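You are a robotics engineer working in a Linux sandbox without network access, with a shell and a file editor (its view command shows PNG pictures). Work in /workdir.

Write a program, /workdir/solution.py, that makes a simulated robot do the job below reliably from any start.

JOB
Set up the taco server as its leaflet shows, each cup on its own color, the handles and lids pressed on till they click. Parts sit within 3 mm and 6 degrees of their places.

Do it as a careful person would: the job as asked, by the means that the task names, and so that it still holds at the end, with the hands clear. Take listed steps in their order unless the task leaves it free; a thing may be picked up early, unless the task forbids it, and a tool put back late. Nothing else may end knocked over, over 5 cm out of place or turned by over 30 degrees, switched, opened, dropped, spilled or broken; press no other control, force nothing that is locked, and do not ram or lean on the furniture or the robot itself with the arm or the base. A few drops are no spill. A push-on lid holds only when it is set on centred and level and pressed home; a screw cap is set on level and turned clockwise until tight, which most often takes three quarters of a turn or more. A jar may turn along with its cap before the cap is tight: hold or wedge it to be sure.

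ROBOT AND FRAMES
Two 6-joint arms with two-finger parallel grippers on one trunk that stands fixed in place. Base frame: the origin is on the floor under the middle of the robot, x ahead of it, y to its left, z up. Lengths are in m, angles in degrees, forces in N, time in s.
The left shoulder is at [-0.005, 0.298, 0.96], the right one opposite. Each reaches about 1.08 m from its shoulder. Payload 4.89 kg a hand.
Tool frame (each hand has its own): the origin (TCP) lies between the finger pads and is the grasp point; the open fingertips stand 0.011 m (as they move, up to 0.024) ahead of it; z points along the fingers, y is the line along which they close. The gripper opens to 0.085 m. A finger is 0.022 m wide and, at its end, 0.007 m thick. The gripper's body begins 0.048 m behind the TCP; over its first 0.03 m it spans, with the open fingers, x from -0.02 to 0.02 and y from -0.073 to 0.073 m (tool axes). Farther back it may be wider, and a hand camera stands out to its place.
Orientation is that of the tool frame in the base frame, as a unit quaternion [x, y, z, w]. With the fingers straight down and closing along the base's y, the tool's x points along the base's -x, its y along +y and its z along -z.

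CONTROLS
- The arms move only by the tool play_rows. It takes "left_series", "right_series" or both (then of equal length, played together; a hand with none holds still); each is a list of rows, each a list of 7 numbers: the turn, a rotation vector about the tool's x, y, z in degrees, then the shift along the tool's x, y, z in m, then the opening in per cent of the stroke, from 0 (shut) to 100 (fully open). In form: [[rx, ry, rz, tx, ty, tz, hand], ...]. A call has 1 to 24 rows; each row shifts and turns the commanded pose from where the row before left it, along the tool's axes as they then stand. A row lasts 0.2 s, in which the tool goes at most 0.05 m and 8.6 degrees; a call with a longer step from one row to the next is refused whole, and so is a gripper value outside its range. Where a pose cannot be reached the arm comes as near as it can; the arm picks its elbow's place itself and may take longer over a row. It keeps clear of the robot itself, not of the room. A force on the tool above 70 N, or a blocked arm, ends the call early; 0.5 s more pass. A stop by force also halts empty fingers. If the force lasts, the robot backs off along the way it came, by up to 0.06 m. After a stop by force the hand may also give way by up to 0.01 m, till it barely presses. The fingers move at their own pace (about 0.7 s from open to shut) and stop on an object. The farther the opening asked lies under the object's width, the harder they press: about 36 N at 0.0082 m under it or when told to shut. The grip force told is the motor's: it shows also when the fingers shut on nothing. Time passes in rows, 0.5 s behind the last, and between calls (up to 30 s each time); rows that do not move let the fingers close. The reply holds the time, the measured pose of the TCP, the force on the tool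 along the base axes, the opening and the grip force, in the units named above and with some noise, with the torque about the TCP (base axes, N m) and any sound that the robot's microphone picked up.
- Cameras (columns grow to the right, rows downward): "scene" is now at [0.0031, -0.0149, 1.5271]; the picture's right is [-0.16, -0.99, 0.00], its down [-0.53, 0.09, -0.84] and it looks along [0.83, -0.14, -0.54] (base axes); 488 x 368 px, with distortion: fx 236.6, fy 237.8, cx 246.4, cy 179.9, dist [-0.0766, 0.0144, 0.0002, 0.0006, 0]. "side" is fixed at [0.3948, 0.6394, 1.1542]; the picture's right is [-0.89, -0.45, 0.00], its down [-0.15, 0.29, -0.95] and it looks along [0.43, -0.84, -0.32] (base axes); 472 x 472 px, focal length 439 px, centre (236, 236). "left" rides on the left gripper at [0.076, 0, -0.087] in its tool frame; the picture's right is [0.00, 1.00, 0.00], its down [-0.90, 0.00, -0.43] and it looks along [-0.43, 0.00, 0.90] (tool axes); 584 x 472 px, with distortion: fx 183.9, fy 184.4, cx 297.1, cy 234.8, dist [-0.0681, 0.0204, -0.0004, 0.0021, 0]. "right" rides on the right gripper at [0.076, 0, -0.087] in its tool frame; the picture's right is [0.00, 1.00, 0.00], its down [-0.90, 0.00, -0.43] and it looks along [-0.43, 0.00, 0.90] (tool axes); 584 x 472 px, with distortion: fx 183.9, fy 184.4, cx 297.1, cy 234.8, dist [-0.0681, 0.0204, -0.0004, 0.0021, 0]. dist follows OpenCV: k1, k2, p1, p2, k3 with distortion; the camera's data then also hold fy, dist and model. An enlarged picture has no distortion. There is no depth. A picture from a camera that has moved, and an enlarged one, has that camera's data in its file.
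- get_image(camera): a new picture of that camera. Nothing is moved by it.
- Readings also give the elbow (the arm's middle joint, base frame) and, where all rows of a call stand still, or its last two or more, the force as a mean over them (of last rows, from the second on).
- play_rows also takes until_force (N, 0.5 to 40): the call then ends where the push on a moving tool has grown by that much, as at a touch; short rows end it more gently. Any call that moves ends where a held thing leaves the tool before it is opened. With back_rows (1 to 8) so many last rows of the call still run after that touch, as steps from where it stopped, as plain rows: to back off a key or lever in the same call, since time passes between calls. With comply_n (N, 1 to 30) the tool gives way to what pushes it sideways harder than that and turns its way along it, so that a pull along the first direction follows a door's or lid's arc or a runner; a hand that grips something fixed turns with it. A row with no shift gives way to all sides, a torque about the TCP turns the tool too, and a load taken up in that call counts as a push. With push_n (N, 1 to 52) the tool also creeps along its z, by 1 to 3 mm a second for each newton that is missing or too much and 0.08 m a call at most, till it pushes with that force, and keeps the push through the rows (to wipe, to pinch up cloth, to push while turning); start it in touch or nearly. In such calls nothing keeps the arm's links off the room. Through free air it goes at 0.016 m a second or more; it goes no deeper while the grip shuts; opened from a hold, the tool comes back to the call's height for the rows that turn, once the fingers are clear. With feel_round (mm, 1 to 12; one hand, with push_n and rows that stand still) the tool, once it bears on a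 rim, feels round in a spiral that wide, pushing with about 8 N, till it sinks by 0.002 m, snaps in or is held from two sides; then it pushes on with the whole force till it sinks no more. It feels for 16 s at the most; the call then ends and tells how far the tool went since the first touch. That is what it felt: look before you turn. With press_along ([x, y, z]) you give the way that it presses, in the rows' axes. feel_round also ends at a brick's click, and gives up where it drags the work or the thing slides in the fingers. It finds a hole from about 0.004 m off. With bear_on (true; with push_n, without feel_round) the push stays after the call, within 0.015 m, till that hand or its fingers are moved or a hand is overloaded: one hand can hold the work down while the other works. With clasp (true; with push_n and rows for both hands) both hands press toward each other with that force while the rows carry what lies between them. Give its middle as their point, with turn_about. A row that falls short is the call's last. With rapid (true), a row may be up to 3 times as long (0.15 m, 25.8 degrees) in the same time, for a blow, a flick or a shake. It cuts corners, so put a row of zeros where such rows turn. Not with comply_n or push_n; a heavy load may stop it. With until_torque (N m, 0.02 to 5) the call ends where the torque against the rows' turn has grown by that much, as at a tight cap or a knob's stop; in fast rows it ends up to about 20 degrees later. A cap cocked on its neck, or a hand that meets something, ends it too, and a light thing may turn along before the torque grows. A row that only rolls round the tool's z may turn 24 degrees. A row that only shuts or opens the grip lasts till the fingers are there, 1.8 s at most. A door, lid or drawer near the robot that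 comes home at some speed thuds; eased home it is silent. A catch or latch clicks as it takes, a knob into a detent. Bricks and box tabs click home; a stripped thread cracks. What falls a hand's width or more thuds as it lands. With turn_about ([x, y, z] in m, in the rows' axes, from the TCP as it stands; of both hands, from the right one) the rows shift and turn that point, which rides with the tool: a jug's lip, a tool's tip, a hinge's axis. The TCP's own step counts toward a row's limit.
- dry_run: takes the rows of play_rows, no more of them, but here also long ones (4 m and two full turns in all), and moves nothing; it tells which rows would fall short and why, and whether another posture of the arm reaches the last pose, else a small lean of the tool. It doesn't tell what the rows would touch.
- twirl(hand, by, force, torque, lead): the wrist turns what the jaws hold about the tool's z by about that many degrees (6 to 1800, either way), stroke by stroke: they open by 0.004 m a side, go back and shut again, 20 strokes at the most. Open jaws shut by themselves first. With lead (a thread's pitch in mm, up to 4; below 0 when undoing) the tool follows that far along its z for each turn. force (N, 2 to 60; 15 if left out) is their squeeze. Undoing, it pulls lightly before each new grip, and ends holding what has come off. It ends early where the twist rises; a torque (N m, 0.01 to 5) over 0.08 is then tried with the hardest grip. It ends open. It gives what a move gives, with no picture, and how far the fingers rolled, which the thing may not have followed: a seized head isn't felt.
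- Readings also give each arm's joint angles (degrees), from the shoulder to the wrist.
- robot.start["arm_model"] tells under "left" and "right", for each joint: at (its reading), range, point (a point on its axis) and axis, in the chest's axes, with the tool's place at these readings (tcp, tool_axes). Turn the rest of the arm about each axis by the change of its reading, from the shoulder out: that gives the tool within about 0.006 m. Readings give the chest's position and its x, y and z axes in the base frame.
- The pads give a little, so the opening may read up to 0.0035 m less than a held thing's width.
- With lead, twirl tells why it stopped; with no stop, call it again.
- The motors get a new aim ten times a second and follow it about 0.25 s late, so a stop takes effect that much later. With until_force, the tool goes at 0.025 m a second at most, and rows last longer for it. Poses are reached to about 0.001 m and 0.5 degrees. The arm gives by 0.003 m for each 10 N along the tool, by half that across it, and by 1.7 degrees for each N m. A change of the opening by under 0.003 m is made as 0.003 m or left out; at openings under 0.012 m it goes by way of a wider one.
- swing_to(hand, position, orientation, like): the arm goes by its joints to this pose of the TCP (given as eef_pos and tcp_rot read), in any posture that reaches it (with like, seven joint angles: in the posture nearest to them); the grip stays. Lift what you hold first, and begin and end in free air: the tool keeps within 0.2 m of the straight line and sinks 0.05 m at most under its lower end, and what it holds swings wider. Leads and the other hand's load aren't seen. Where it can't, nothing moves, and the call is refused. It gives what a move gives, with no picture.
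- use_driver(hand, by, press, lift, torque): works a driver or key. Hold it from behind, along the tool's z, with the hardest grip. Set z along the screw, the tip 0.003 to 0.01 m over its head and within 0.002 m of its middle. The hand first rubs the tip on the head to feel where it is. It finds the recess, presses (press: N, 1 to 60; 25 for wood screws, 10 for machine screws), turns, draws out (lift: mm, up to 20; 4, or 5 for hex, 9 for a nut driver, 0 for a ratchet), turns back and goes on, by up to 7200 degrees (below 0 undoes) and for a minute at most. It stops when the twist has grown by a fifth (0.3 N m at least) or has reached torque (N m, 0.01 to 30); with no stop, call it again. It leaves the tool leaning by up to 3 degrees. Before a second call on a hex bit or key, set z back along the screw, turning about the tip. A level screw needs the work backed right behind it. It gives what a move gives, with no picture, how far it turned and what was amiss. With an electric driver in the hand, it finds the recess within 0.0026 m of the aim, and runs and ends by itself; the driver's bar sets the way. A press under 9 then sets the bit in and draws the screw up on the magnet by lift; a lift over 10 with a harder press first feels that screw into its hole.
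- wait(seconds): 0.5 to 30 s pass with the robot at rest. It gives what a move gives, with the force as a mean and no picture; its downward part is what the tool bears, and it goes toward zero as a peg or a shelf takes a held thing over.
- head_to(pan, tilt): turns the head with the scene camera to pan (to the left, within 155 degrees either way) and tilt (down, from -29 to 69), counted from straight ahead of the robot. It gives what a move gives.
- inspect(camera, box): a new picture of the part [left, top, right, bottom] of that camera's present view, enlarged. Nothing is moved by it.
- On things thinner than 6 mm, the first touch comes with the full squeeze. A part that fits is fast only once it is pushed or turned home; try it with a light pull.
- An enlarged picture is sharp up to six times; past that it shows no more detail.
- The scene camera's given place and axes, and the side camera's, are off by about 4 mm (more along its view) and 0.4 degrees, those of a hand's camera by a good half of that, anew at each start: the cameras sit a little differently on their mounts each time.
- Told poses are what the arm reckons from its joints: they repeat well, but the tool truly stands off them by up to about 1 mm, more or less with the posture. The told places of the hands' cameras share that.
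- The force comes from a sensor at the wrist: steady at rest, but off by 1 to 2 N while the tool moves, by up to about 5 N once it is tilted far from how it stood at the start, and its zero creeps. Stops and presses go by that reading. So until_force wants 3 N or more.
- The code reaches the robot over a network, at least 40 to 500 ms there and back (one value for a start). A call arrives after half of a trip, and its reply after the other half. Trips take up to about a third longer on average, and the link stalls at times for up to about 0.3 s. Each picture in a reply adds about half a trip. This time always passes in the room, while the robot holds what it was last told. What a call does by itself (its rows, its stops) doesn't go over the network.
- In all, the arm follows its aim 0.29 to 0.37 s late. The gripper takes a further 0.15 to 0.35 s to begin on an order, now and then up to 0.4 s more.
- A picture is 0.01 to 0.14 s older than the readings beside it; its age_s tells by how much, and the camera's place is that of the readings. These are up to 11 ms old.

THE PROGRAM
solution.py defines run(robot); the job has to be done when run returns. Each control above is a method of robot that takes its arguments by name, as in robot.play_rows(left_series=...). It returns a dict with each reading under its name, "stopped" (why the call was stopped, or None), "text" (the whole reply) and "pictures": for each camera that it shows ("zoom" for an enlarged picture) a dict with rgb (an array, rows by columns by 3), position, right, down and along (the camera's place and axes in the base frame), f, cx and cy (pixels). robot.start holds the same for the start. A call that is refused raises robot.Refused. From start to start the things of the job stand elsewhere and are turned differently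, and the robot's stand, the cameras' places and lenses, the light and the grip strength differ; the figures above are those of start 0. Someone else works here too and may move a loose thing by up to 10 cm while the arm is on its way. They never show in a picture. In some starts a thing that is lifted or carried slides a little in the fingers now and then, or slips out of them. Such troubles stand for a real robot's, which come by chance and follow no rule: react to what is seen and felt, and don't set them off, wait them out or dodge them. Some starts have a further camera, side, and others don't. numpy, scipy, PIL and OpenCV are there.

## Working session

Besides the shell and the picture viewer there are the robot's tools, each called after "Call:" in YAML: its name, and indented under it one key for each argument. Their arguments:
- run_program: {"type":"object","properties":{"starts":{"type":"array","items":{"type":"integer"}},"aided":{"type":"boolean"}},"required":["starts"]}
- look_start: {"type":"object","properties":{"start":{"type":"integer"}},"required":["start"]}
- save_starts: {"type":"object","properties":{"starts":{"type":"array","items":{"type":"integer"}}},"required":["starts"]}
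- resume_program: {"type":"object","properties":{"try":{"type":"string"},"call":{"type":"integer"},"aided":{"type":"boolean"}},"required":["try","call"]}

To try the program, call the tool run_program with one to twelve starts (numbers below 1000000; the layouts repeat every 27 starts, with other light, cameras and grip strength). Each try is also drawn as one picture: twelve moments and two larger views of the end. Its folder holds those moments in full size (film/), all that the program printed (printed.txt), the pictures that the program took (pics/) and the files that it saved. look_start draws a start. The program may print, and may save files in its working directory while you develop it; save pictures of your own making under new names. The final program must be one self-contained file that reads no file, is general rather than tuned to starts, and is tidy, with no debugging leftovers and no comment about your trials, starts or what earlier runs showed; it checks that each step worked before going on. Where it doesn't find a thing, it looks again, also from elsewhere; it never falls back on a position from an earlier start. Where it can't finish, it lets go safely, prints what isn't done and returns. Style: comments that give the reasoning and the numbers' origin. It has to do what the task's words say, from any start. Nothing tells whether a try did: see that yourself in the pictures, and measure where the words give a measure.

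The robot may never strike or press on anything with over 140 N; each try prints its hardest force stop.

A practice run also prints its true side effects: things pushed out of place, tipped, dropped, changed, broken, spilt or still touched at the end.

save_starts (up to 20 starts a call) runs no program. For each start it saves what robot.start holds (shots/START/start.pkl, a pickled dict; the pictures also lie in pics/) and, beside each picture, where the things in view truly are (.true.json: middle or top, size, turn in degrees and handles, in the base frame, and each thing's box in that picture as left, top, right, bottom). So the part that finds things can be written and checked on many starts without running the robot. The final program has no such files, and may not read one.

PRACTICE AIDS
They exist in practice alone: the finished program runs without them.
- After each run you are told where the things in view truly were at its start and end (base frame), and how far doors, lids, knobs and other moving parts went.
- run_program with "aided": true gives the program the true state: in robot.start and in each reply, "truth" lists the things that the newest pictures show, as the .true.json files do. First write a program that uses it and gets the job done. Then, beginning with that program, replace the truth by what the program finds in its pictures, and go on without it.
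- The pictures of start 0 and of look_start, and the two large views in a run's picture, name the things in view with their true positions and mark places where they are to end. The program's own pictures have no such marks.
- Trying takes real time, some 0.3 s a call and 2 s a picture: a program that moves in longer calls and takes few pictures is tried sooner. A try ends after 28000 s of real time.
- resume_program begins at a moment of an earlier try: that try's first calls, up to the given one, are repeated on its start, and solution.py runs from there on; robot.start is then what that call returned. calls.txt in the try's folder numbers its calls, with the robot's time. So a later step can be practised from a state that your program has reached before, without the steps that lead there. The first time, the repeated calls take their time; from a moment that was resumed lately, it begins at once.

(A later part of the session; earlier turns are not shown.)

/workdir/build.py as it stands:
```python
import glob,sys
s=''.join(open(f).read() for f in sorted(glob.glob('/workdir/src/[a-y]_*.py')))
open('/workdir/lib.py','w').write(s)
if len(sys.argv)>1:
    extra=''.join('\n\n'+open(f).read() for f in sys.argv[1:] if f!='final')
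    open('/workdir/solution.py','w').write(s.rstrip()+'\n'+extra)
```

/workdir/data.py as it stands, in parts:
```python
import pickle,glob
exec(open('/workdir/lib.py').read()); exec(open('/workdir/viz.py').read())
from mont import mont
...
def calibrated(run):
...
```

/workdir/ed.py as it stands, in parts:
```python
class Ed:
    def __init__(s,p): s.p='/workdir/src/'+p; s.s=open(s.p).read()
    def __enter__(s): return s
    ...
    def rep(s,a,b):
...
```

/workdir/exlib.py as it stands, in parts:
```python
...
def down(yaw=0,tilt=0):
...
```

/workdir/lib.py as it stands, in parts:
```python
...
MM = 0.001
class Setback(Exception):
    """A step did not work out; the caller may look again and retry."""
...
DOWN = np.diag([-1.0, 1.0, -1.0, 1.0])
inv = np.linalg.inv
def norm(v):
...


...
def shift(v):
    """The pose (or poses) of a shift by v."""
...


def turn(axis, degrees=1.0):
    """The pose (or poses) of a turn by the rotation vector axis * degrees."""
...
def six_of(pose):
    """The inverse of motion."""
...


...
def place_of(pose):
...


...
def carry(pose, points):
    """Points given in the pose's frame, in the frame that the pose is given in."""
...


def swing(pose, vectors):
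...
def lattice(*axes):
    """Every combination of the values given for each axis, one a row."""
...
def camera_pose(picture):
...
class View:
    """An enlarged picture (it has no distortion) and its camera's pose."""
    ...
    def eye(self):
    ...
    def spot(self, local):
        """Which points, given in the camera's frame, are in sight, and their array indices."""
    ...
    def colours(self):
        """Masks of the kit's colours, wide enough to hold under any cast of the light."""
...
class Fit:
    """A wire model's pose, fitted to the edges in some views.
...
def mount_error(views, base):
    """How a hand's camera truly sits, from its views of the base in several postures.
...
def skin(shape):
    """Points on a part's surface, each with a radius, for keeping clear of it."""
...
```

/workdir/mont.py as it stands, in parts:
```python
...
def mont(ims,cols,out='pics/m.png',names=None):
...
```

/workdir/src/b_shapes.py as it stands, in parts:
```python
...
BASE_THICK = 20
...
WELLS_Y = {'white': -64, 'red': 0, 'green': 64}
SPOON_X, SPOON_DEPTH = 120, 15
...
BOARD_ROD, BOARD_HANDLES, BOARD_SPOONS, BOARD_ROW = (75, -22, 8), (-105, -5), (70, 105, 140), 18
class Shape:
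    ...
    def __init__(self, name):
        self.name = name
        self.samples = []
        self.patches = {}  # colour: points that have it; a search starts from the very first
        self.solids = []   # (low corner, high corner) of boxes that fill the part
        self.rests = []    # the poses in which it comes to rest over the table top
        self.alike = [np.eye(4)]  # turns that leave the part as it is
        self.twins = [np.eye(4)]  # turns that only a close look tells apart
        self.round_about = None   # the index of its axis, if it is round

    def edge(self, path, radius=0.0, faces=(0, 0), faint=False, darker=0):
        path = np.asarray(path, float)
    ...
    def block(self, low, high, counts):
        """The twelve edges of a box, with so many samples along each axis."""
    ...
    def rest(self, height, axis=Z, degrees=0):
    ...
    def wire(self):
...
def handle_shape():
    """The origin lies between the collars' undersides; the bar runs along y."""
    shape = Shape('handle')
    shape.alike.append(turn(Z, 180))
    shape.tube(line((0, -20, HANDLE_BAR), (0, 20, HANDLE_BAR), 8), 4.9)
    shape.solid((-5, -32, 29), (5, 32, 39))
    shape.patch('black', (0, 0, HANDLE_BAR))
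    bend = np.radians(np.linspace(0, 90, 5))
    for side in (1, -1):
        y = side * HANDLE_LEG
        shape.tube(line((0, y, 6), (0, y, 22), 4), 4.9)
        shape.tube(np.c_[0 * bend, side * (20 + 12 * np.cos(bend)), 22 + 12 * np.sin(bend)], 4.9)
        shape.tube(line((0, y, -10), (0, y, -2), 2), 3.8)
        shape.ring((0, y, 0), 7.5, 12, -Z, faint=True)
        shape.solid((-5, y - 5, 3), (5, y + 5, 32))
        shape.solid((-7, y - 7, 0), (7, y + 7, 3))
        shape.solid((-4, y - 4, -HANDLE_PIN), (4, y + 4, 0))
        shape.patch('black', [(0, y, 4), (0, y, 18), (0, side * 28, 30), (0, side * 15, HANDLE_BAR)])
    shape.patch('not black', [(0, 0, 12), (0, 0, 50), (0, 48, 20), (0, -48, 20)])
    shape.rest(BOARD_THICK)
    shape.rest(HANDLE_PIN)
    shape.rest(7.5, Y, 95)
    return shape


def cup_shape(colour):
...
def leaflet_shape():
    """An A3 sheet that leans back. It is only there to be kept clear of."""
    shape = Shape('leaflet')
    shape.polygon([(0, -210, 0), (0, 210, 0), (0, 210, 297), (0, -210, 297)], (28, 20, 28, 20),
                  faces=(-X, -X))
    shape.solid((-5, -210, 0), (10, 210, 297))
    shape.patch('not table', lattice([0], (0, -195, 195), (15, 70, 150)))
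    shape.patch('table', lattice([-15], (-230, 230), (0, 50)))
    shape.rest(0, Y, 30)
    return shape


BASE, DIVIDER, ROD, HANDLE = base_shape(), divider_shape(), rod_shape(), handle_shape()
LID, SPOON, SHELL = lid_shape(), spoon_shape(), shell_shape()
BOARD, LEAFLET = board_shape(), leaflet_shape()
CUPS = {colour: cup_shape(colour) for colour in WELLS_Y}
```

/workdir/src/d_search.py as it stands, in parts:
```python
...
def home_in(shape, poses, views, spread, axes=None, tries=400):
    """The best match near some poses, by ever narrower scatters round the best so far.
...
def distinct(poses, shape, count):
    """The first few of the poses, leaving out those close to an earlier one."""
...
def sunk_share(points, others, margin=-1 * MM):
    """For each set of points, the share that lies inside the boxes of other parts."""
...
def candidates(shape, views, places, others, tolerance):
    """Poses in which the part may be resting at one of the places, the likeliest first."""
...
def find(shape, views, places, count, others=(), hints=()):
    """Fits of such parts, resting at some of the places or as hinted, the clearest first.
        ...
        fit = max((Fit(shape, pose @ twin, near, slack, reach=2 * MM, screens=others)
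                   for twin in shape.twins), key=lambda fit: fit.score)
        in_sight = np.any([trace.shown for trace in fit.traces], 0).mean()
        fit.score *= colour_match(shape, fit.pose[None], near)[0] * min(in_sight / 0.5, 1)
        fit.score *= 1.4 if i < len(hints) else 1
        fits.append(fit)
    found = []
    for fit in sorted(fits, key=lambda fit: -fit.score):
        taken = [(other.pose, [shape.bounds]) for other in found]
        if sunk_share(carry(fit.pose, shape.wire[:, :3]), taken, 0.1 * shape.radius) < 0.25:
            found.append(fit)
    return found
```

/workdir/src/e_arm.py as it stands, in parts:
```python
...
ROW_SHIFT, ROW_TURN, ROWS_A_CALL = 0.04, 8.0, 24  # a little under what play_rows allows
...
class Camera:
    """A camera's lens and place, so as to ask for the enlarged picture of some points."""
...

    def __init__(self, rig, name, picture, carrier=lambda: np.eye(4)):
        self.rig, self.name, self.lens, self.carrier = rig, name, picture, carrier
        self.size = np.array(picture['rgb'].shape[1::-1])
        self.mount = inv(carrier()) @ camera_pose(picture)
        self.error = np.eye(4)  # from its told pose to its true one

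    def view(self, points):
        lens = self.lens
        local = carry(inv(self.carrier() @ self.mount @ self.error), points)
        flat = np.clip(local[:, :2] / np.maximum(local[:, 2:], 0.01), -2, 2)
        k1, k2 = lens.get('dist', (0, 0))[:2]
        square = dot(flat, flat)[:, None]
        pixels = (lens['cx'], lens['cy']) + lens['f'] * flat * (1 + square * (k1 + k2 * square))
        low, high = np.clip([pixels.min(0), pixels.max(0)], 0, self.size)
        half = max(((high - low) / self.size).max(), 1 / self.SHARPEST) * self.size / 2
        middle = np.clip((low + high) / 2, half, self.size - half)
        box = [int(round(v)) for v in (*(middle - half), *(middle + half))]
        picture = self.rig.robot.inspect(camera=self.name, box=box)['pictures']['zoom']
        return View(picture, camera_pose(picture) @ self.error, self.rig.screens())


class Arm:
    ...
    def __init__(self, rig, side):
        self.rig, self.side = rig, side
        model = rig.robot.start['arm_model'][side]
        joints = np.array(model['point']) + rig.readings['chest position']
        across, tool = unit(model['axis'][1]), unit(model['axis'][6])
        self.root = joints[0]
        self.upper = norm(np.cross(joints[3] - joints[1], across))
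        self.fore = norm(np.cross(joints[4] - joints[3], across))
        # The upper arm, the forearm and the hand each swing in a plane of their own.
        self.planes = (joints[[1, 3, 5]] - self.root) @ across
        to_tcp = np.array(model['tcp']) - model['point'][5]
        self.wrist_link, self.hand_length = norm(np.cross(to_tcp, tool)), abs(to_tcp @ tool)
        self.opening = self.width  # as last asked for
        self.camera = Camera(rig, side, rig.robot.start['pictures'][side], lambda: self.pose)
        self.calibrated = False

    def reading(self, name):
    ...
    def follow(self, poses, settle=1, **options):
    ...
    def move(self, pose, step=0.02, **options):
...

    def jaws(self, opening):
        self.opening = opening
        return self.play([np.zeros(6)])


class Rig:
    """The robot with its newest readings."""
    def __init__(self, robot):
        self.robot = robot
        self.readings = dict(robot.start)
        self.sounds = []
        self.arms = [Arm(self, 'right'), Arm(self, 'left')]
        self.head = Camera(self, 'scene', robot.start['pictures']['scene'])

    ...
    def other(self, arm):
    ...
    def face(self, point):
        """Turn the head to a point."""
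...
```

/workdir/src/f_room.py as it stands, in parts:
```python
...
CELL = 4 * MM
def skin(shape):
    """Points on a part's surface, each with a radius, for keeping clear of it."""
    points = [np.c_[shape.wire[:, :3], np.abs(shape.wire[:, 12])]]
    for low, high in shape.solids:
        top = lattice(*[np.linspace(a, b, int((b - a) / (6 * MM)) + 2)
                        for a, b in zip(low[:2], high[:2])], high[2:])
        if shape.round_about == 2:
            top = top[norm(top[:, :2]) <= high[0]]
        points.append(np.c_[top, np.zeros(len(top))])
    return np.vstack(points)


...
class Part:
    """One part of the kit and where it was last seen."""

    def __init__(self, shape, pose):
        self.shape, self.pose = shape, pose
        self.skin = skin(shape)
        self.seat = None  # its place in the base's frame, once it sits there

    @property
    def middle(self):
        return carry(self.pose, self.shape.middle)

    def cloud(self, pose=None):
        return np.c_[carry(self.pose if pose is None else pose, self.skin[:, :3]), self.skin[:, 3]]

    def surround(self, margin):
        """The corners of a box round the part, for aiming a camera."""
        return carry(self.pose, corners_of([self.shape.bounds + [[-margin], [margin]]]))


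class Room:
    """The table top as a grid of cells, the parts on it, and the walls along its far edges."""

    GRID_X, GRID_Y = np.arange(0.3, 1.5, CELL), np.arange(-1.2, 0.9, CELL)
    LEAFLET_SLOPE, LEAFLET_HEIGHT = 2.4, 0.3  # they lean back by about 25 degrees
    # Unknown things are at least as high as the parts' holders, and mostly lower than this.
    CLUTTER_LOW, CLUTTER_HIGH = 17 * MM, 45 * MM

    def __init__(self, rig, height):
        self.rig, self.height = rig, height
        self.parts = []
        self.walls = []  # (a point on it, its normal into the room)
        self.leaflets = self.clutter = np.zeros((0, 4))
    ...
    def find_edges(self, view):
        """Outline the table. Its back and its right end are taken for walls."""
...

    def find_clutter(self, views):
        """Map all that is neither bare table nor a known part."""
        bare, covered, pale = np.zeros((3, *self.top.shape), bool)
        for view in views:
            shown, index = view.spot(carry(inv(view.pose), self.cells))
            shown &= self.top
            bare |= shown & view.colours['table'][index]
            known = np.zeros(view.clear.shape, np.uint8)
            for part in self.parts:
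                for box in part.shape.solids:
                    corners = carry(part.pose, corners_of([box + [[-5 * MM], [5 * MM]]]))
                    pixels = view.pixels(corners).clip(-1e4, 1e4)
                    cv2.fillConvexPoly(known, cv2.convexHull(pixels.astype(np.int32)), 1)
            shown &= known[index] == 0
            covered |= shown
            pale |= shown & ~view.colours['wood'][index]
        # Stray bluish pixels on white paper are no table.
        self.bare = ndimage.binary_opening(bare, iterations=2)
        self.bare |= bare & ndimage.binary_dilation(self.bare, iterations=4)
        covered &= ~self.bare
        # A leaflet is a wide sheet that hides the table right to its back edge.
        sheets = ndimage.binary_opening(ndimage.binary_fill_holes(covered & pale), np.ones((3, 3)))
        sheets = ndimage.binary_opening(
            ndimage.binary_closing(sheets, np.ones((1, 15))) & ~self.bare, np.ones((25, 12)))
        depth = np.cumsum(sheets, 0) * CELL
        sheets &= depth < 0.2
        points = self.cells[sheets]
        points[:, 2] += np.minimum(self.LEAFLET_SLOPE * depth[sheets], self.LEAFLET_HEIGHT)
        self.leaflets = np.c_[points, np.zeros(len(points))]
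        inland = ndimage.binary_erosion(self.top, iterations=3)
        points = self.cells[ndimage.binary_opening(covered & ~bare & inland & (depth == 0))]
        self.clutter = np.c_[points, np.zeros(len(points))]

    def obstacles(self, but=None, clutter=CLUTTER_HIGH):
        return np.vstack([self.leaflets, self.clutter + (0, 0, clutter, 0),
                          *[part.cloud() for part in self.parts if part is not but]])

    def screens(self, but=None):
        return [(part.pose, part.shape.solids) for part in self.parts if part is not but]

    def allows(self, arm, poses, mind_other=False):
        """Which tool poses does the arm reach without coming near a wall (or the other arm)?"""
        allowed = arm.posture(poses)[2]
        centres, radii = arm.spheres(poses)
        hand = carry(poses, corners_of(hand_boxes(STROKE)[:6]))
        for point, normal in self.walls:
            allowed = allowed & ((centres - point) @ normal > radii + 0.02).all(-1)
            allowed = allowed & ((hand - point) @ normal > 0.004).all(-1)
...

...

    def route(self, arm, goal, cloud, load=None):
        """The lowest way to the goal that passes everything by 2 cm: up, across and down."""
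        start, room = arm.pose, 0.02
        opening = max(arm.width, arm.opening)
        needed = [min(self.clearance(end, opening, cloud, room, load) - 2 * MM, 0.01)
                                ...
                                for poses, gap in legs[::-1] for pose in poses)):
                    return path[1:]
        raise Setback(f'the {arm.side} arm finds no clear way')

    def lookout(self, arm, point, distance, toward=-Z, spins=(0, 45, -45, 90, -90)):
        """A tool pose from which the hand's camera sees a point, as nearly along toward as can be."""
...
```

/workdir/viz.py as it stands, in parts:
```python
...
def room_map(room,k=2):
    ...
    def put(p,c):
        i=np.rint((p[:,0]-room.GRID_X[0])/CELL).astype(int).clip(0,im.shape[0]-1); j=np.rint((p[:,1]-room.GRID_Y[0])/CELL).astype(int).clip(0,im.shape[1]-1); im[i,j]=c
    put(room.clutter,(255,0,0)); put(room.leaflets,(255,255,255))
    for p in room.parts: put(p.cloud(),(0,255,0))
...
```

```bash
cd /workdir && cat ed.py && cat > e1.py <<'E'
from ed import Ed
with Ed('src/e_arm.py') as e:
    e.rep('''    def __init__(self, rig, name, picture, carrier=lambda: np.eye(4)):
        self.rig, self.name, self.lens, self.carrier = rig, name, picture, carrier
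        self.size = np.array(picture['rgb'].shape[1::-1])
        self.mount = inv(carrier()) @ camera_pose(picture)
        self.error = np.eye(4)  # from its told pose to its true one
''','''    def __init__(self, rig, name, arm=None):
        self.rig, self.name, self.arm = rig, name, arm
        self.lens = rig.robot.start['pictures'][name]
        self.size = np.array(self.lens['rgb'].shape[1::-1])
        self.mount = inv(self.carrier) @ camera_pose(self.lens)
        self.error = np.eye(4)  # from its told pose to its true one

    @property
    def carrier(self):
        return self.arm.pose if self.arm else np.eye(4)
''')
    e.rep("self.carrier() @ self.mount","self.carrier @ self.mount")
    e.rep('''        self.camera = Camera(rig, side, rig.robot.start['pictures'][side], lambda: self.pose)
        self.calibrated = False
''','''        self.camera = Camera(rig, side, self)
        self.calibrated = False
        self.held = self.hold = None  # the part in the hand, and its pose in the tool's frame
''')
    e.rep("Camera(self, 'scene', robot.start['pictures']['scene'])","Camera(self, 'scene')")
    e.rep('''    def jaws(self, opening):''','''    def reach(self, pose):
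        """Move to a nearby pose, and take up what the arm falls short by."""
        for _ in range(3):
            left = six_of(inv(self.pose) @ pose)
            if norm(left[:3]) < 0.25 * MM and norm(left[3:]) < 0.12:
                return
            if self.move(pose, settle=2):
                raise Setback('the arm was stopped')

    def jaws(self, opening):''')
with Ed('src/f_room.py') as e:
    e.block('''    LEAFLET_SLOPE,''','''    @property
    def cells''','''    HOLDER_HEIGHT = 30 * MM  # the dividers' stand and the shells' rack are no higher

    def __init__(self, rig):
        self.rig = rig
        self.height = 0.74  # a usual table, until the base on it is measured
        self.base, self.parts = None, []
        self.walls = []  # (a point on it, its normal into the room)
        self.clutter = np.zeros((0, 4))
        self.top = self.bare = np.zeros((len(self.GRID_X), len(self.GRID_Y)), bool)

''')
    e.block('''    def find_clutter(''','''    def screens(''','''    def find_clutter(self, views):
        """Map all that is no known part. Space is empty where a view shows the table through it."""
        def sightings(points):
            empty, filled = np.zeros((2, *points.shape[:-1]), bool)
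            for view in views:
                shown, index = view.spot(carry(inv(view.pose), points))
                table = ndimage.binary_opening(view.colours['table'])[index]
                empty, filled = empty | (shown & table), filled | shown
            return empty, filled & ~empty

        self.bare, covered = sightings(self.cells)
        self.bare &= self.top
        covered &= ndimage.binary_erosion(self.top, iterations=3)
        covered = ndimage.binary_opening(covered & (self.distance_from(self.parts) > 6 * MM))
        columns = self.cells[:, :, None] + np.arange(0, 0.16, 2 * CELL)[:, None] * Z
        solid = np.zeros(columns.shape[:-1], bool)
        solid[covered] = np.cumprod(~sightings(columns[covered])[0], 1)
        # No view shows the table through the space over a wide holder.
        holders = self.distance_from([p for p in self.parts if p.shape in (DIVIDER, SHELL)]) < 0.04
        solid &= ~holders[..., None] | (columns[..., 2] < self.height + self.HOLDER_HEIGHT)
        points = columns[solid & ~ndimage.binary_erosion(solid, border_value=1)]
        self.clutter = np.c_[points, np.full(len(points), CELL)]

    def distance_from(self, parts):
        """Each cell's distance from the nearest of the parts, seen from above."""
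        points = np.vstack([part.cloud() for part in parts])
        edges = [np.r_[grid, grid[-1] + CELL] - CELL / 2 for grid in (self.GRID_X, self.GRID_Y)]
        return ndimage.distance_transform_edt(np.histogram2d(*points.T[:2], edges)[0] == 0) * CELL

    def put_base(self, pose):
        """Note where the base is; what sits on it goes along."""
        change = pose @ inv(self.base.pose)
        for part in self.parts:
            if part is self.base or part.seated:
                part.pose = change @ part.pose

    def obstacles(self, but=None):
        return np.vstack([self.clutter, *[part.cloud() for part in self.parts if part is not but]])

''')
    e.rep("        self.seat = None  # its place in the base's frame, once it sits there\n","        self.seated = False\n")
    e.rep('''        for point, normal in self.walls:
''','''        allowed = allowed & (centres[..., 2] - radii > self.height + 0.06).all(-1)
        for point, normal in self.walls:
''')
    e.rep('''    def route(self, arm, goal, cloud, load=None):
        """The lowest way to the goal that passes everything by 2 cm: up, across and down."""
        start, room = arm.pose, 0.02
''','''    def route(self, arm, goal):
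        """The lowest way to the goal that passes everything by 2 cm: up, across and down."""
        start, room, cloud = arm.pose, 0.02, self.obstacles(but=arm.held)
        load = arm.held and (arm.held.shape, arm.hold)
''')
    e.rep('''                    return path[1:]
        raise Setback(f'the {arm.side} arm finds no clear way')
''','''                    # A standing row ends each leg, or the arm would cut the corner.
                    return [pose for poses, _ in legs for pose in (*poses, poses[-1])]
        raise Setback(f'the {arm.side} arm finds no clear way')

    def travel(self, arm, goal):
        stopped = arm.follow(self.route(arm, goal))
        if stopped or norm(place_of(goal) - place_of(arm.pose)) > 0.01:
            raise Setback(f'the {arm.side} arm did not get there: {stopped}')
''')
with Ed('src/d_search.py') as e:
    e.rep('''        taken = [(other.pose, [shape.bounds]) for other in found]
        if sunk_share(carry(fit.pose, shape.wire[:, :3]), taken, 0.1 * shape.radius) < 0.25:''','''        taken = [(other.pose, [shape.bounds]) for other in found]
        if sunk_share(carry(fit.pose, shape.wire[:, :3]), taken, shape.elbow_room) < 0.25:''')
with Ed('src/b_shapes.py') as e:
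    e.rep('''        self.round_about = None   # the index of its axis, if it is round
''','''        self.round_about = None   # the index of its axis, if it is round
        self.elbow_room = 6 * MM  # a second sighting within this is the same part
''')
    e.rep('''    shape.rest(0, Y, 30)
''','''    shape.rest(0, Y, 30)
    shape.elbow_room = 0.1
''')
E
python3 e1.py
cat > src/g_survey.py <<'E'
# --------------------------------------------------------------------------
# Looking over the table
# --------------------------------------------------------------------------

# Large parts come first: each one that is found hides false matches of the smaller ones.
KIT = {BOARD: 1, DIVIDER: 4, SHELL: 3, SPOON: 3, **dict.fromkeys(CUPS.values(), 1),
       ROD: 1, HANDLE: 2, LID: 3}
# From here neither arm hides the table from the head's camera.
PARKED = {'right': (0.32, -0.5, 1.0), 'left': (0.45, 0.5, 1.05)}
ON_THE_TABLE = (3 * MM, 3 * MM, 1 * MM, 0.1, 0.1, 1)  # the base's slack from one look to the next


class Survey:
    """Keeps the room's model up to date."""

    def __init__(self, room):
        self.room, self.rig = room, room.rig
        self.mirages = []  # sightings that a close look did not bear out

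    def park(self, arm):
        if norm(place_of(arm.pose) - PARKED[arm.side]) > 0.02:
            self.room.travel(arm, shift(PARKED[arm.side]) @ DOWN)

    def begin(self):
        """Find the table, the leaflets and the base, and true up the cameras on the base."""
        room, head = self.room, self.rig.head
        for arm in self.rig.arms[::-1]:
            arm.move(shift(PARKED[arm.side]) @ DOWN, ROW_SHIFT)
        for y in (-0.3, 0.0, -0.6, 0.3):
            self.rig.face(np.array([0.8, y, room.height]))
            wide = head.view(lattice((0.5, 1.4), (y - 0.8, y + 0.8), [room.height]))
            room.find_edges(wide)
            for guess in distinct(candidates(BASE, [wide], room.cells[room.top], (), 6 * MM), BASE, 3):
                if self.seek_base(place_of(guess)):
                    break
            if room.base:
                break
        else:
            raise Setback('the base is not in sight')
        self.note_leaflets(wide)
        self.calibrate(self.rig.arms[0])
        view = head.view(room.base.surround(0.02))
        told = view.pose
        self.align(view, (4 * MM, 4 * MM, 8 * MM, 0.4, 0.4, 0.4))
        head.error = inv(told) @ view.pose
        wide.pose = wide.pose @ head.error
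        room.find_edges(wide)
        self.note_leaflets(wide)

    def note_leaflets(self, view):
        room = self.room
        fits = find(LEAFLET, [view], room.cells[room.top], 2)[:2]
        room.parts = [room.base] + [Part(LEAFLET, fit.pose) for fit in fits]

    def seek_base(self, near):
        """Look for the base with the head's camera, round a place."""
        room = self.room
        view = self.rig.head.view(near + lattice((-0.2, 0.2), (-0.27, 0.27), [0]))
        places = room.cells[room.top & (norm(room.cells - near) < 0.15)]
        fits = find(BASE, [view], places, 1, hints=[room.base.pose] if room.base else ())
        if not fits or fits[0].score < 0.3:
            return False
        if room.base:
            room.put_base(fits[0].pose)
        else:
            room.base = Part(BASE, fits[0].pose)
        return True

    def calibrate(self, arm):
        """Measure how the hand's camera sits, and with it the base and the table's height."""
        room, views = self.room, []
        self.park(self.rig.other(arm))
        for spin, lean in ((0, (0, -25)), (0, (0, 0)), (150, (15, 0)), (-150, (-15, 0))):
            toward = swing(turn(np.r_[lean, 0]), -Z)
            room.travel(arm, room.lookout(arm, room.base.middle, 0.25, toward, (spin,)))
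            views.append(arm.camera.view(room.base.surround(0.015)))
        pose = home_in(BASE, room.base.pose[None], views, (0.01, 0.01, 0.01, 0, 0, 1))
        error, pose = mount_error(views, pose)
        arm.camera.error, arm.calibrated = arm.camera.error @ error, True
        room.put_base(pose)
        room.height = pose[2, 3] - BASE_THICK * MM

    def align(self, view, slack):
        """Correct the pose of a view from the head so that it shows the base where it is."""
        base, screens = self.room.base.pose, self.room.screens(but=self.room.base)
        seen = home_in(BASE, base[None], [view], (*[2 * slack[0]] * 3, 0, 0, slack[5]))
        fit = Fit(BASE, seen, [view], slack, view.pose, screens=screens, expected=base)
        if fit.score > 0.4:
            view.pose = base @ inv(fit.pose) @ view.pose
        return fit.score > 0.4

    def take_stock(self, stagger=0.0):
        """Find all loose parts, in views from the head and from above. They lie round the base."""
        room, arm = self.room, self.rig.arms[0]
        for each in self.rig.arms:
            self.park(each)
        if len(room.parts) > 3:
            self.seek_base(room.base.middle)
        cells = room.cells[room.top]
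        front, right = cells.min(0)[:2]
        bounds = np.linspace(right, room.base.middle[1] + 0.55 + abs(stagger), 5)
        tiles = [lattice(front + np.array(xs), ys, (room.height, room.height + 0.06))
                 for i, ys in enumerate(zip(bounds - 0.02, bounds[1:] + 0.02))
                 for xs in ((0, 0.32), (0.27, 0.59))[::(-1) ** i]]
        views = [self.rig.head.view(tile) for tile in tiles]
        for tile in tiles:
            middle = tile.mean(0)
            room.travel(arm, room.lookout(arm, middle + (stagger, stagger, 0), 0.3))
            views.append(arm.camera.view(middle + lattice((-0.16, 0.16), (-0.18, 0.18), [0])))
        self.sort_out(views)

    def sort_out(self, views):
        room, hints = self.room, {}
        room.parts = [part for part in room.parts if part.seated or part.shape in (BASE, LEAFLET)]
        fresh = room.parts
        for shape, count in KIT.items():
            for view in views:
                view.block([(part.pose, part.shape.solids) for part in fresh])
            count -= sum(part.shape is shape for part in room.parts)
            fits = count and find(shape, views, room.cells[room.top], count, room.screens(),
                                  hints.get(shape, ()))
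            fresh = [Part(shape, fit.pose) for fit in sorted(fits or (), key=self.doubt)[:count]]
            room.parts = room.parts + fresh
            if shape is BOARD and fresh:
                hints = {shape: fresh[0].pose @ poses for shape, poses in ON_THE_BOARD.items()}
        room.find_clutter(views)

    def doubt(self, fit):
        middle = carry(fit.pose, fit.shape.middle)
        failures = sum(part.shape is fit.shape and norm(part.middle - middle) < 0.015
                       for part in self.mirages)
        return -fit.score * 0.5 ** failures


E
python3 - <<'E'
import sys; sys.path.insert(0,'/workdir')
from ed import Ed
with Ed('/workdir/src/b_shapes.py') as e:
    e.rep('''CUPS = {colour: cup_shape(colour) for colour in WELLS_Y}
''','''CUPS = {colour: cup_shape(colour) for colour in WELLS_Y}
ON_THE_BOARD = {
    ROD: shift(np.array([BOARD_ROD]) * MM),
    HANDLE: shift(lattice(BOARD_HANDLES, [BOARD_ROW], [0]) * MM) @ turn(Z, 90),
    SPOON: shift(lattice(BOARD_SPOONS, [BOARD_ROW], [-SPOON_DEPTH]) * MM),
}
''')
E
cat > dev_log.py <<'E'
# ---- development only: record views and fits, and save the state for resuming
import pickle, io, time, sys as _sys
SHAPES={s.name:s for s in [BASE,DIVIDER,ROD,HANDLE,LID,SPOON,SHELL,BOARD,LEAFLET,*CUPS.values()]}
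class Counted:
    def __init__(s,robot,n=0): s._r=robot; s.n=n; s.start=robot.start; s.Refused=robot.Refused; s.log=open('log.txt','w')
    def __getattr__(s,name):
        def call(**k):
            s.n+=1; r=getattr(s._r,name)(**k)
            if name=='play_rows':
                side='right' if 'right_series' in k else 'left'; rows=k[side+'_series']
                print(s.n,side[0],len(rows),'%.1f'%rows[-1][6],{a:b for a,b in k.items() if 'series' not in a} or '',r[side+'_eef_pos'],'F',r[side+'_wrist_force'],'w',r[side+'_width'],r[side+'_gripper_force'],r.get('heard') or '',r.get('stopped') or '',r['text'].split('time_s')[0][:300].replace('\n',' ') if 'push_n' in k else '',file=s.log,flush=True)
            if 'truth' in r and r['truth']: s.truth=r['truth']
            return r
        return call
class _P(pickle.Pickler):
    def persistent_id(s,o):
        if isinstance(o,Shape): return ('shape',o.name)
        if isinstance(o,Counted): return ('robot',0)
        if isinstance(o,type) and globals().get(o.__name__) is o: return ('class',o.__name__)
def dump(obj,name):
    with open(name,'wb') as f: _P(f).dump(obj)
def undump(name,robot=None):
    u=pickle.Unpickler(open(name,'rb'))
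    u.persistent_load=lambda p: SHAPES[p[1]] if p[0]=='shape' else robot if p[0]=='robot' else globals()[p[1]]
    return u.load()
VIEWS=[]; FITS=[]
def record(robot):
    view0,fit0=Camera.view,Fit.__init__
    def view(s,points):
        v=view0(s,points); v.n=robot.n; v.cam=s.name; v.tool=s.carrier; v.rgb8=v.rgb.astype(np.uint8)
        VIEWS.append(dict(n=v.n,cam=v.cam,tool=v.tool,rgb=v.rgb8,f=v.f,cx=v.centre[0]+.5,cy=v.centre[1]+.5,pose=v.pose,screens=v.screens,truth=getattr(robot,'truth',None))); return v
    def fit(s,shape,pose,views,slack,axes=None,reach=3*MM,screens=(),expected=None):
        fit0(s,shape,pose,views,slack,axes,reach,screens,expected)
        f=_sys._getframe(1)
        while f.f_code.co_name[0]=='<': f=f.f_back
        if f.f_code.co_name!='find':
            FITS.append(dict(n=robot.n,by=f.f_code.co_name+'<'+f.f_back.f_code.co_name,shape=shape.name,start=pose,pose=s.pose,score=s.score,views=[(v.n,v.pose) for v in views],slack=slack,axes=axes,reach=reach,screens=list(screens),expected=expected))
            print('   fit',shape.name,FITS[-1]['by'],'%.2f'%s.score,[len(h) for h in s.hits],(six_of(inv(pose if expected is None else expected)@s.pose)*[1e3,1e3,1e3,1,1,1]).round(1),file=robot.log,flush=True)
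    Camera.view,Fit.__init__=view,fit
    np.set_printoptions(precision=3,suppress=True,linewidth=200)
def keep():
    pickle.dump(dict(views=VIEWS,fits=FITS),open('rec.pkl','wb'))
E
cat > dev_survey.py <<'E'
def run(robot):
    robot=Counted(robot); record(robot)
    try:
        room=Room(Rig(robot)); s=Survey(room); s.begin(); s.take_stock()
        dump(s,'survey.pkl'); print('calls',robot.n,'h %.4f'%room.height,len(room.parts),len(room.clutter))
    finally: keep()
E
python3 build.py dev_log.py dev_survey.py
cat > t20.py <<'E'
from mock import *
import time
ims=[]
for run in ['runs/010_start0','runs/013_start9','runs/013_start11','runs/013_start13']:
    V,T,b=calibrated(run); room=Room(None); room.height=b[2,3]-.02; room.find_edges(V['wide']); t=time.time()
    G=distinct(candidates(BASE, [V['wide']], room.cells[room.top], (), 6 * MM), BASE, 3)
    print([ (six_of(inv(b)@g)*[1e3,1e3,0,0,0,1]).round() for g in G],time.time()-t)
    near=place_of(G[0]); F=find(BASE,[V['sbase']],room.cells[room.top & (norm(room.cells - near) < 0.15)],1); print([f.score for f in F],six_of(inv(b)@F[0].pose))
    room.base=Part(BASE,b); s=Survey(room); s.note_leaflets(V['wide']); print([place_of(p.pose) for p in room.parts])
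    s.sort_out([V[k] for k in V if k[0] in 'sh' and k!='sbase']); print(len(room.parts),len(room.clutter),len(room.obstacles()),time.time()-t)
    ims.append(room_map(room))
mont(ims,2)
E
python3 - <<'E'
import sys; sys.path.insert(0,'/workdir')
from ed import Ed
with Ed('/workdir/viz.py') as e:
    e.rep("put(room.clutter,(255,0,0)); put(room.leaflets,(255,255,255))","c=room.clutter[np.argsort(room.clutter[:,2])]; h=(c[:,2]-room.height)/.08; put(c,np.c_[h*0+1,h.clip(0,1),(h-1).clip(0,1)]*255)")
E
python3 t20.py
```

```text
class Ed:
    def __init__(s,p): s.p='/workdir/src/'+p; s.s=open(s.p).read()
    def __enter__(s): return s
    def __exit__(s,t,*a):
        if t is None: open(s.p,'w').write(s.s)
    def rep(s,a,b):
        assert s.s.count(a)==1,(s.s.count(a),a)
        s.s=s.s.replace(a,b)
    def block(s,start,end,new):
        assert s.s.count(start)==1,(s.s.count(start),start)
        a=s.s.index(start); b=s.s.index(end,a+1) if end else len(s.s); s.s=s.s[:a]+new+s.s[b:]Traceback (most recent call last):
  File "/workdir/e1.py", line 2, in <module>
    with Ed('src/e_arm.py') as e:
         ~~^^^^^^^^^^^^^^^^
  File "/workdir/ed.py", line 2, in __init__
    def __init__(s,p): s.p='/workdir/src/'+p; s.s=open(s.p).read()
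                                                  ~~~~^^^^^
FileNotFoundError: [Errno 2] No such file or directory: '/workdir/src/src/e_arm.py'
Traceback (most recent call last):
  File "<stdin>", line 3, in <module>
  File "/workdir/ed.py", line 2, in __init__
    def __init__(s,p): s.p='/workdir/src/'+p; s.s=open(s.p).read()
                                                  ~~~~^^^^^
FileNotFoundError: [Errno 2] No such file or directory: '/workdir/src//workdir/src/b_shapes.py'
Traceback (most recent call last):
  File "<stdin>", line 3, in <module>
  File "/workdir/ed.py", line 2, in __init__
    def __init__(s,p): s.p='/workdir/src/'+p; s.s=open(s.p).read()
                                                  ~~~~^^^^^
FileNotFoundError: [Errno 2] No such file or directory: '/workdir/src//workdir/viz.py'
Traceback (most recent call last):
  File "/workdir/t20.py", line 5, in <module>
    V,T,b=calibrated(run); room=Room(None); room.height=b[2,3]-.02; room.find_edges(V['wide']); t=time.time()
                                ~~~~^^^^^^
TypeError: Room.__init__() missing 1 required positional argument: 'height'
```

View /workdir/pics/m.png

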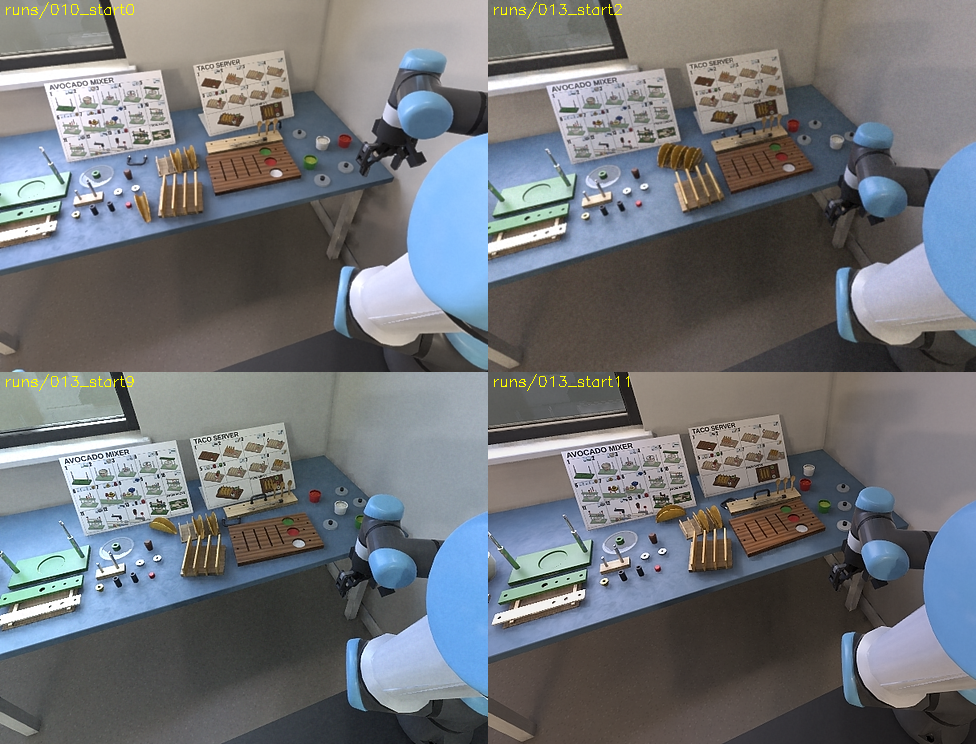

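```bash
cd /workdir && sed -i "s#s.p='/workdir/src/'+p; #import os; s.p=p if os.path.exists(p) else '/workdir/src/'+p; #" ed.py && python3 e1.py && python3 - <<'E'
from ed import Ed
with Ed('b_shapes.py') as e:
    e.rep('''CUPS = {colour: cup_shape(colour) for colour in WELLS_Y}
''','''CUPS = {colour: cup_shape(colour) for colour in WELLS_Y}
ON_THE_BOARD = {
    ROD: shift(np.array([BOARD_ROD]) * MM),
    HANDLE: shift(lattice(BOARD_HANDLES, [BOARD_ROW], [0]) * MM) @ turn(Z, 90),
    SPOON: shift(lattice(BOARD_SPOONS, [BOARD_ROW], [-SPOON_DEPTH]) * MM),
}
''')
with Ed('viz.py') as e:
    e.rep("put(room.clutter,(255,0,0)); put(room.leaflets,(255,255,255))","c=room.clutter[np.argsort(room.clutter[:,2])]; h=(c[:,2]-room.height)/.08; put(c,np.c_[h*0+1,h.clip(0,1),(h-1).clip(0,1)]*255)")
E
python3 build.py dev_log.py dev_survey.py; python3 t20.py
```

```text
[array([ 1.,  0., -0., -0.,  0.,  1.]), array([-0., 10., -0., -0.,  0., -8.]), array([ 4., -8.,  0., -0.,  0., 10.])] 0.1332392692565918
[np.float64(0.9201517808293984)] [-0.    0.   -0.    0.03 -0.06 -0.1 ]
[array([ 0.78, -0.26,  0.76]), array([1.02, 0.21, 0.74]), array([ 1.05, -0.36,  0.74])]
23 11585 19812 28.494393348693848
[array([-1., -1., -0., -0., -0.,  1.]), array([ 7.,  9.,  0., -0., -0., -8.]), array([ -1., -18.,   0.,  -0.,  -0.,  10.])] 0.11787557601928711
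[np.float64(0.9018736265522407)] [ 0.    0.   -0.   -0.   -0.02  0.01]
[array([ 0.74, -0.32,  0.76]), array([1.02, 0.16, 0.74])]
22 11939 19782 28.681426525115967
[array([ 2., -2., -0.,  0.,  0.,  2.]), array([ 1., 11., -0., -0.,  0., -8.]), array([  1., -19.,  -0.,   0.,   0.,  11.])] 0.1713123321533203
[np.float64(0.918712496917998)] [-0.   -0.    0.   -0.11  0.08  0.  ]
[array([ 0.76, -0.37,  0.76]), array([1.02, 0.11, 0.74])]
22 12296 20139 28.797982215881348
[array([-1.,  0.,  0., -0.,  0.,  0.]), array([-2., 13.,  0., -0.,  0., -9.]), array([ -2., -12.,   0.,  -0.,   0.,  10.])] 0.12355709075927734
[np.float64(0.8754631782156554)] [ 0.   -0.    0.   -0.06 -0.01  0.07]
[array([ 0.72, -0.31,  0.76]), array([1.02, 0.16, 0.74])]
22 11578 19421 28.203786373138428
```

View /workdir/pics/m.png

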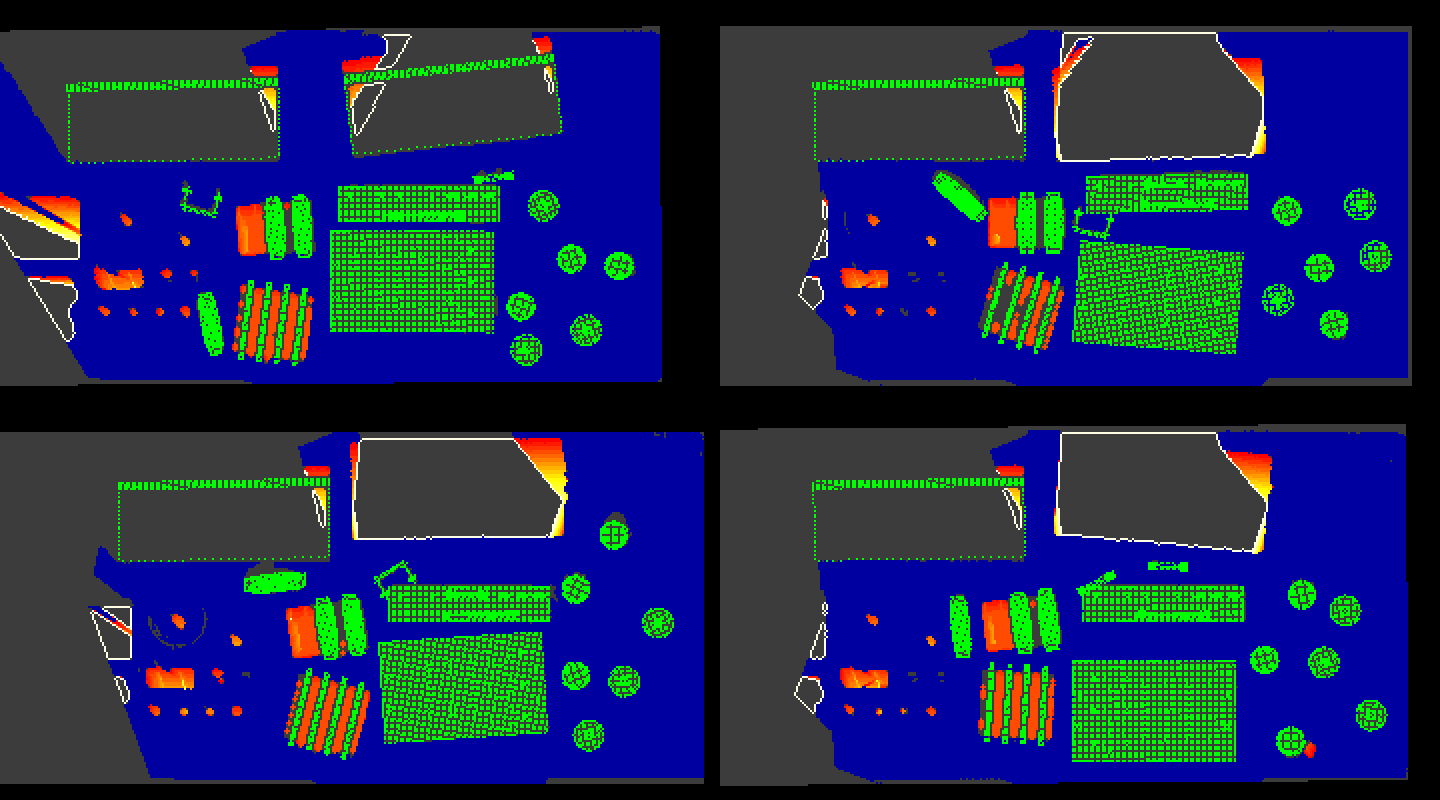

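```bash
cd /workdir && python3 - <<'E'
from ed import Ed
with Ed('b_shapes.py') as e:
    e.rep("shape.elbow_room = 0.1","shape.elbow_room = 0.1 * X")
    e.rep("shape.rest(7.5, Y, 95)","shape.rest(7.5, Y, 94.4)")
with Ed('f_room.py') as e:
    e.block('''    for low, high in shape.solids:
        top =''','''    return np.vstack(points)''','''    step = max(6 * MM, shape.radius / 25)
    for low, high in shape.solids:
        grid = lattice(*[np.linspace(a, b, int((b - a) / step) + 2) for a, b in zip(low, high)])
        grid = grid[(grid[:, 2] == high[2]) | (grid[:, 0] == low[0])]  # its top and its front
        if shape.round_about == 2:
            grid = grid[norm(grid[:, :2]) <= high[0]]
        points.append(np.c_[grid, np.zeros(len(grid))])
''')
with Ed('g_survey.py') as e:
    e.rep('''            for guess in distinct(candidates(BASE, [wide], room.cells[room.top], (), 6 * MM), BASE, 3):
                if self.seek_base(place_of(guess)):
                    break
            if room.base:
                break
''','''            guesses = candidates(BASE, [wide], room.cells[room.top], (), 6 * MM)
            if any(self.seek_base(place_of(guess)) for guess in distinct(guesses, BASE, 2)):
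                break
''')
E
python3 build.py dev_log.py dev_survey.py
```

```text
(no output)
```

Call:
run_program:
  starts: [3,6]
  aided: true

```text
start 3: the program ran to its end; ended at 70 s after 42 calls; force stops 0; side effects: none; picture: runs/014_start3/film.png
truly, at the start (base frame, m): taco server base middle [0.737, -0.317, 0.75], turned -94.0 degrees; rack divider middle [0.72, -0.006, 0.77], turned -90.0 degrees; rack divider middle [0.72, -0.042, 0.77], turned -90.0 degrees; rack divider middle [0.72, -0.078, 0.77], turned -90.0 degrees; rack divider middle [0.72, -0.114, 0.77], turned -90.0 degrees; taco shell middle [0.748, 0.064, 0.767], turned 89.0 degrees; taco shell middle [0.922, -0.033, 0.775], turned -97.0 degrees; taco shell middle [0.916, -0.086, 0.775], turned -97.0 degrees; tie rod middle [0.916, -0.332, 0.766], turned 174.0 degrees; guacamole cup middle [0.67, -0.714, 0.759], turned 102.0 degrees; dip spoon middle [0.95, -0.396, 0.79], turned -96.0 degrees; salsa cup middle [0.954, -0.533, 0.759], turned -174.0 degrees; dip spoon middle [0.946, -0.43, 0.79], turned -96.0 degrees; sour cream cup middle [0.792, -0.646, 0.759], turned -7.0 degrees; dip spoon middle [0.942, -0.465, 0.79], turned -96.0 degrees; carrying handle middle [0.968, -0.222, 0.771], turned -6.0 degrees
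truly, at the end (base frame, m): taco server base middle [0.737, -0.317, 0.75], turned -94.0 degrees; rack divider middle [0.72, -0.006, 0.77], turned -90.0 degrees; rack divider middle [0.72, -0.042, 0.77], turned -90.0 degrees; rack divider middle [0.72, -0.078, 0.77], turned -90.0 degrees; rack divider middle [0.72, -0.114, 0.77], turned -90.0 degrees; taco shell middle [0.748, 0.064, 0.767], turned 89.0 degrees; taco shell middle [0.922, -0.033, 0.775], turned -97.0 degrees; taco shell middle [0.916, -0.086, 0.775], turned -97.0 degrees; tie rod middle [0.916, -0.332, 0.766], turned 174.0 degrees; guacamole cup middle [0.67, -0.714, 0.759], turned 102.0 degrees; dip spoon middle [0.95, -0.396, 0.79], turned -96.0 degrees; salsa cup middle [0.954, -0.533, 0.759], turned -174.0 degrees; dip spoon middle [0.946, -0.43, 0.79], turned -96.0 degrees; sour cream cup middle [0.792, -0.646, 0.759], turned -7.0 degrees; dip spoon middle [0.942, -0.465, 0.79], turned -96.0 degrees; carrying handle middle [0.968, -0.222, 0.771], turned -6.0 degrees
calls 42 h 0.7404 23 9930

start 6: the program ran to its end; ended at 66 s after 42 calls; force stops 0; side effects: none; picture: runs/014_start6/film.png
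truly, at the start (base frame, m): taco server base middle [0.741, -0.327, 0.75], turned -94.0 degrees; rack divider middle [0.667, -0.001, 0.77], turned -83.0 degrees; rack divider middle [0.671, -0.036, 0.77], turned -83.0 degrees; rack divider middle [0.675, -0.072, 0.77], turned -83.0 degrees; rack divider middle [0.68, -0.108, 0.77], turned -83.0 degrees; taco shell middle [0.839, 0.002, 0.775], turned -60.0 degrees; taco shell middle [0.931, 0.082, 0.767], turned -89.0 degrees; taco shell middle [0.893, -0.091, 0.775], turned -60.0 degrees; tie rod middle [0.888, -0.332, 0.766], turned -179.0 degrees; guacamole cup middle [0.645, -0.589, 0.759], turned -171.0 degrees; dip spoon middle [0.929, -0.392, 0.79], turned -89.0 degrees; salsa cup middle [0.986, -0.553, 0.759], turned -151.0 degrees; dip spoon middle [0.929, -0.427, 0.79], turned -89.0 degrees; sour cream cup middle [0.747, -0.558, 0.759], turned 82.0 degrees; dip spoon middle [0.93, -0.462, 0.79], turned -89.0 degrees; carrying handle middle [0.926, -0.217, 0.771], turned 1.0 degrees
truly, at the end (base frame, m): taco server base middle [0.741, -0.327, 0.75], turned -94.0 degrees; rack divider middle [0.667, -0.001, 0.77], turned -83.0 degrees; rack divider middle [0.671, -0.036, 0.77], turned -83.0 degrees; rack divider middle [0.675, -0.072, 0.77], turned -83.0 degrees; rack divider middle [0.68, -0.108, 0.77], turned -83.0 degrees; taco shell middle [0.839, 0.002, 0.775], turned -60.0 degrees; taco shell middle [0.931, 0.082, 0.767], turned -89.0 degrees; taco shell middle [0.893, -0.091, 0.775], turned -60.0 degrees; tie rod middle [0.888, -0.332, 0.766], turned -179.0 degrees; guacamole cup middle [0.645, -0.589, 0.759], turned -171.0 degrees; dip spoon middle [0.929, -0.392, 0.79], turned -89.0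 degrees; salsa cup middle [0.986, -0.553, 0.759], turned -151.0 degrees; dip spoon middle [0.929, -0.427, 0.79], turned -89.0 degrees; sour cream cup middle [0.747, -0.558, 0.759], turned 82.0 degrees; dip spoon middle [0.93, -0.462, 0.79], turned -89.0 degrees; carrying handle middle [0.926, -0.217, 0.771], turned 1.0 degrees
calls 42 h 0.7400 22 4807
```

```bash
cd /workdir && cat > rec.py <<'E'
import pickle,glob,sys
exec(open('/workdir/lib.py').read()); exec(open('/workdir/viz.py').read()); exec(open('/workdir/dev_log.py').read())
from mont import mont
np.set_printoptions(precision=2,suppress=True,linewidth=200)
def rec(run):
    D=pickle.load(open(f'/workdir/runs/{run}/rec.pkl','rb')); V={}
    for d in D['views']:
        v=View(d,d['pose'],d['screens']); v.n,v.cam,v.tool,v.truth=d['n'],d['cam'],d['tool'],d['truth']; V[v.n]=v
    return V,D['fits']
def state(run,name='survey.pkl',robot=None):
    s=undump(f'/workdir/runs/{run}/{name}',robot)
    for p in s.room.parts: p.skin=skin(p.shape)
    return s
def mm(six): return (six*[1e3,1e3,1e3,1,1,1]).round(1)
E
cat > t21.py <<'E'
from rec import *
ims=[]
for r in sys.argv[1:]:
    s=state(r); V,F=rec(r); ims+=[room_map(s.room),V[min(V)].rgb]
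mont(ims,2)
E
python3 t21.py 014_start3 014_start6; grep fit runs/014_start6/log.txt
```

```text
   fit base mount_error<calibrate 0.77 [290] [-1.3  2.6 -0.3  1.  -0.6  0.1]
   fit base mount_error<calibrate 0.84 [264] [-0.7  0.3 -0.9  0.9 -0.7  0. ]
   fit base mount_error<calibrate 0.78 [254] [-0.3 -1.4 -1.   0.7 -1.2  0.1]
   fit base mount_error<calibrate 0.88 [253] [ 3.5 -0.2 -0.7  1.  -1.1  0. ]
   fit base align<begin 0.90 [295] [-1.9 -8.8 -9.9 -0.5  0.1  0.1]
```

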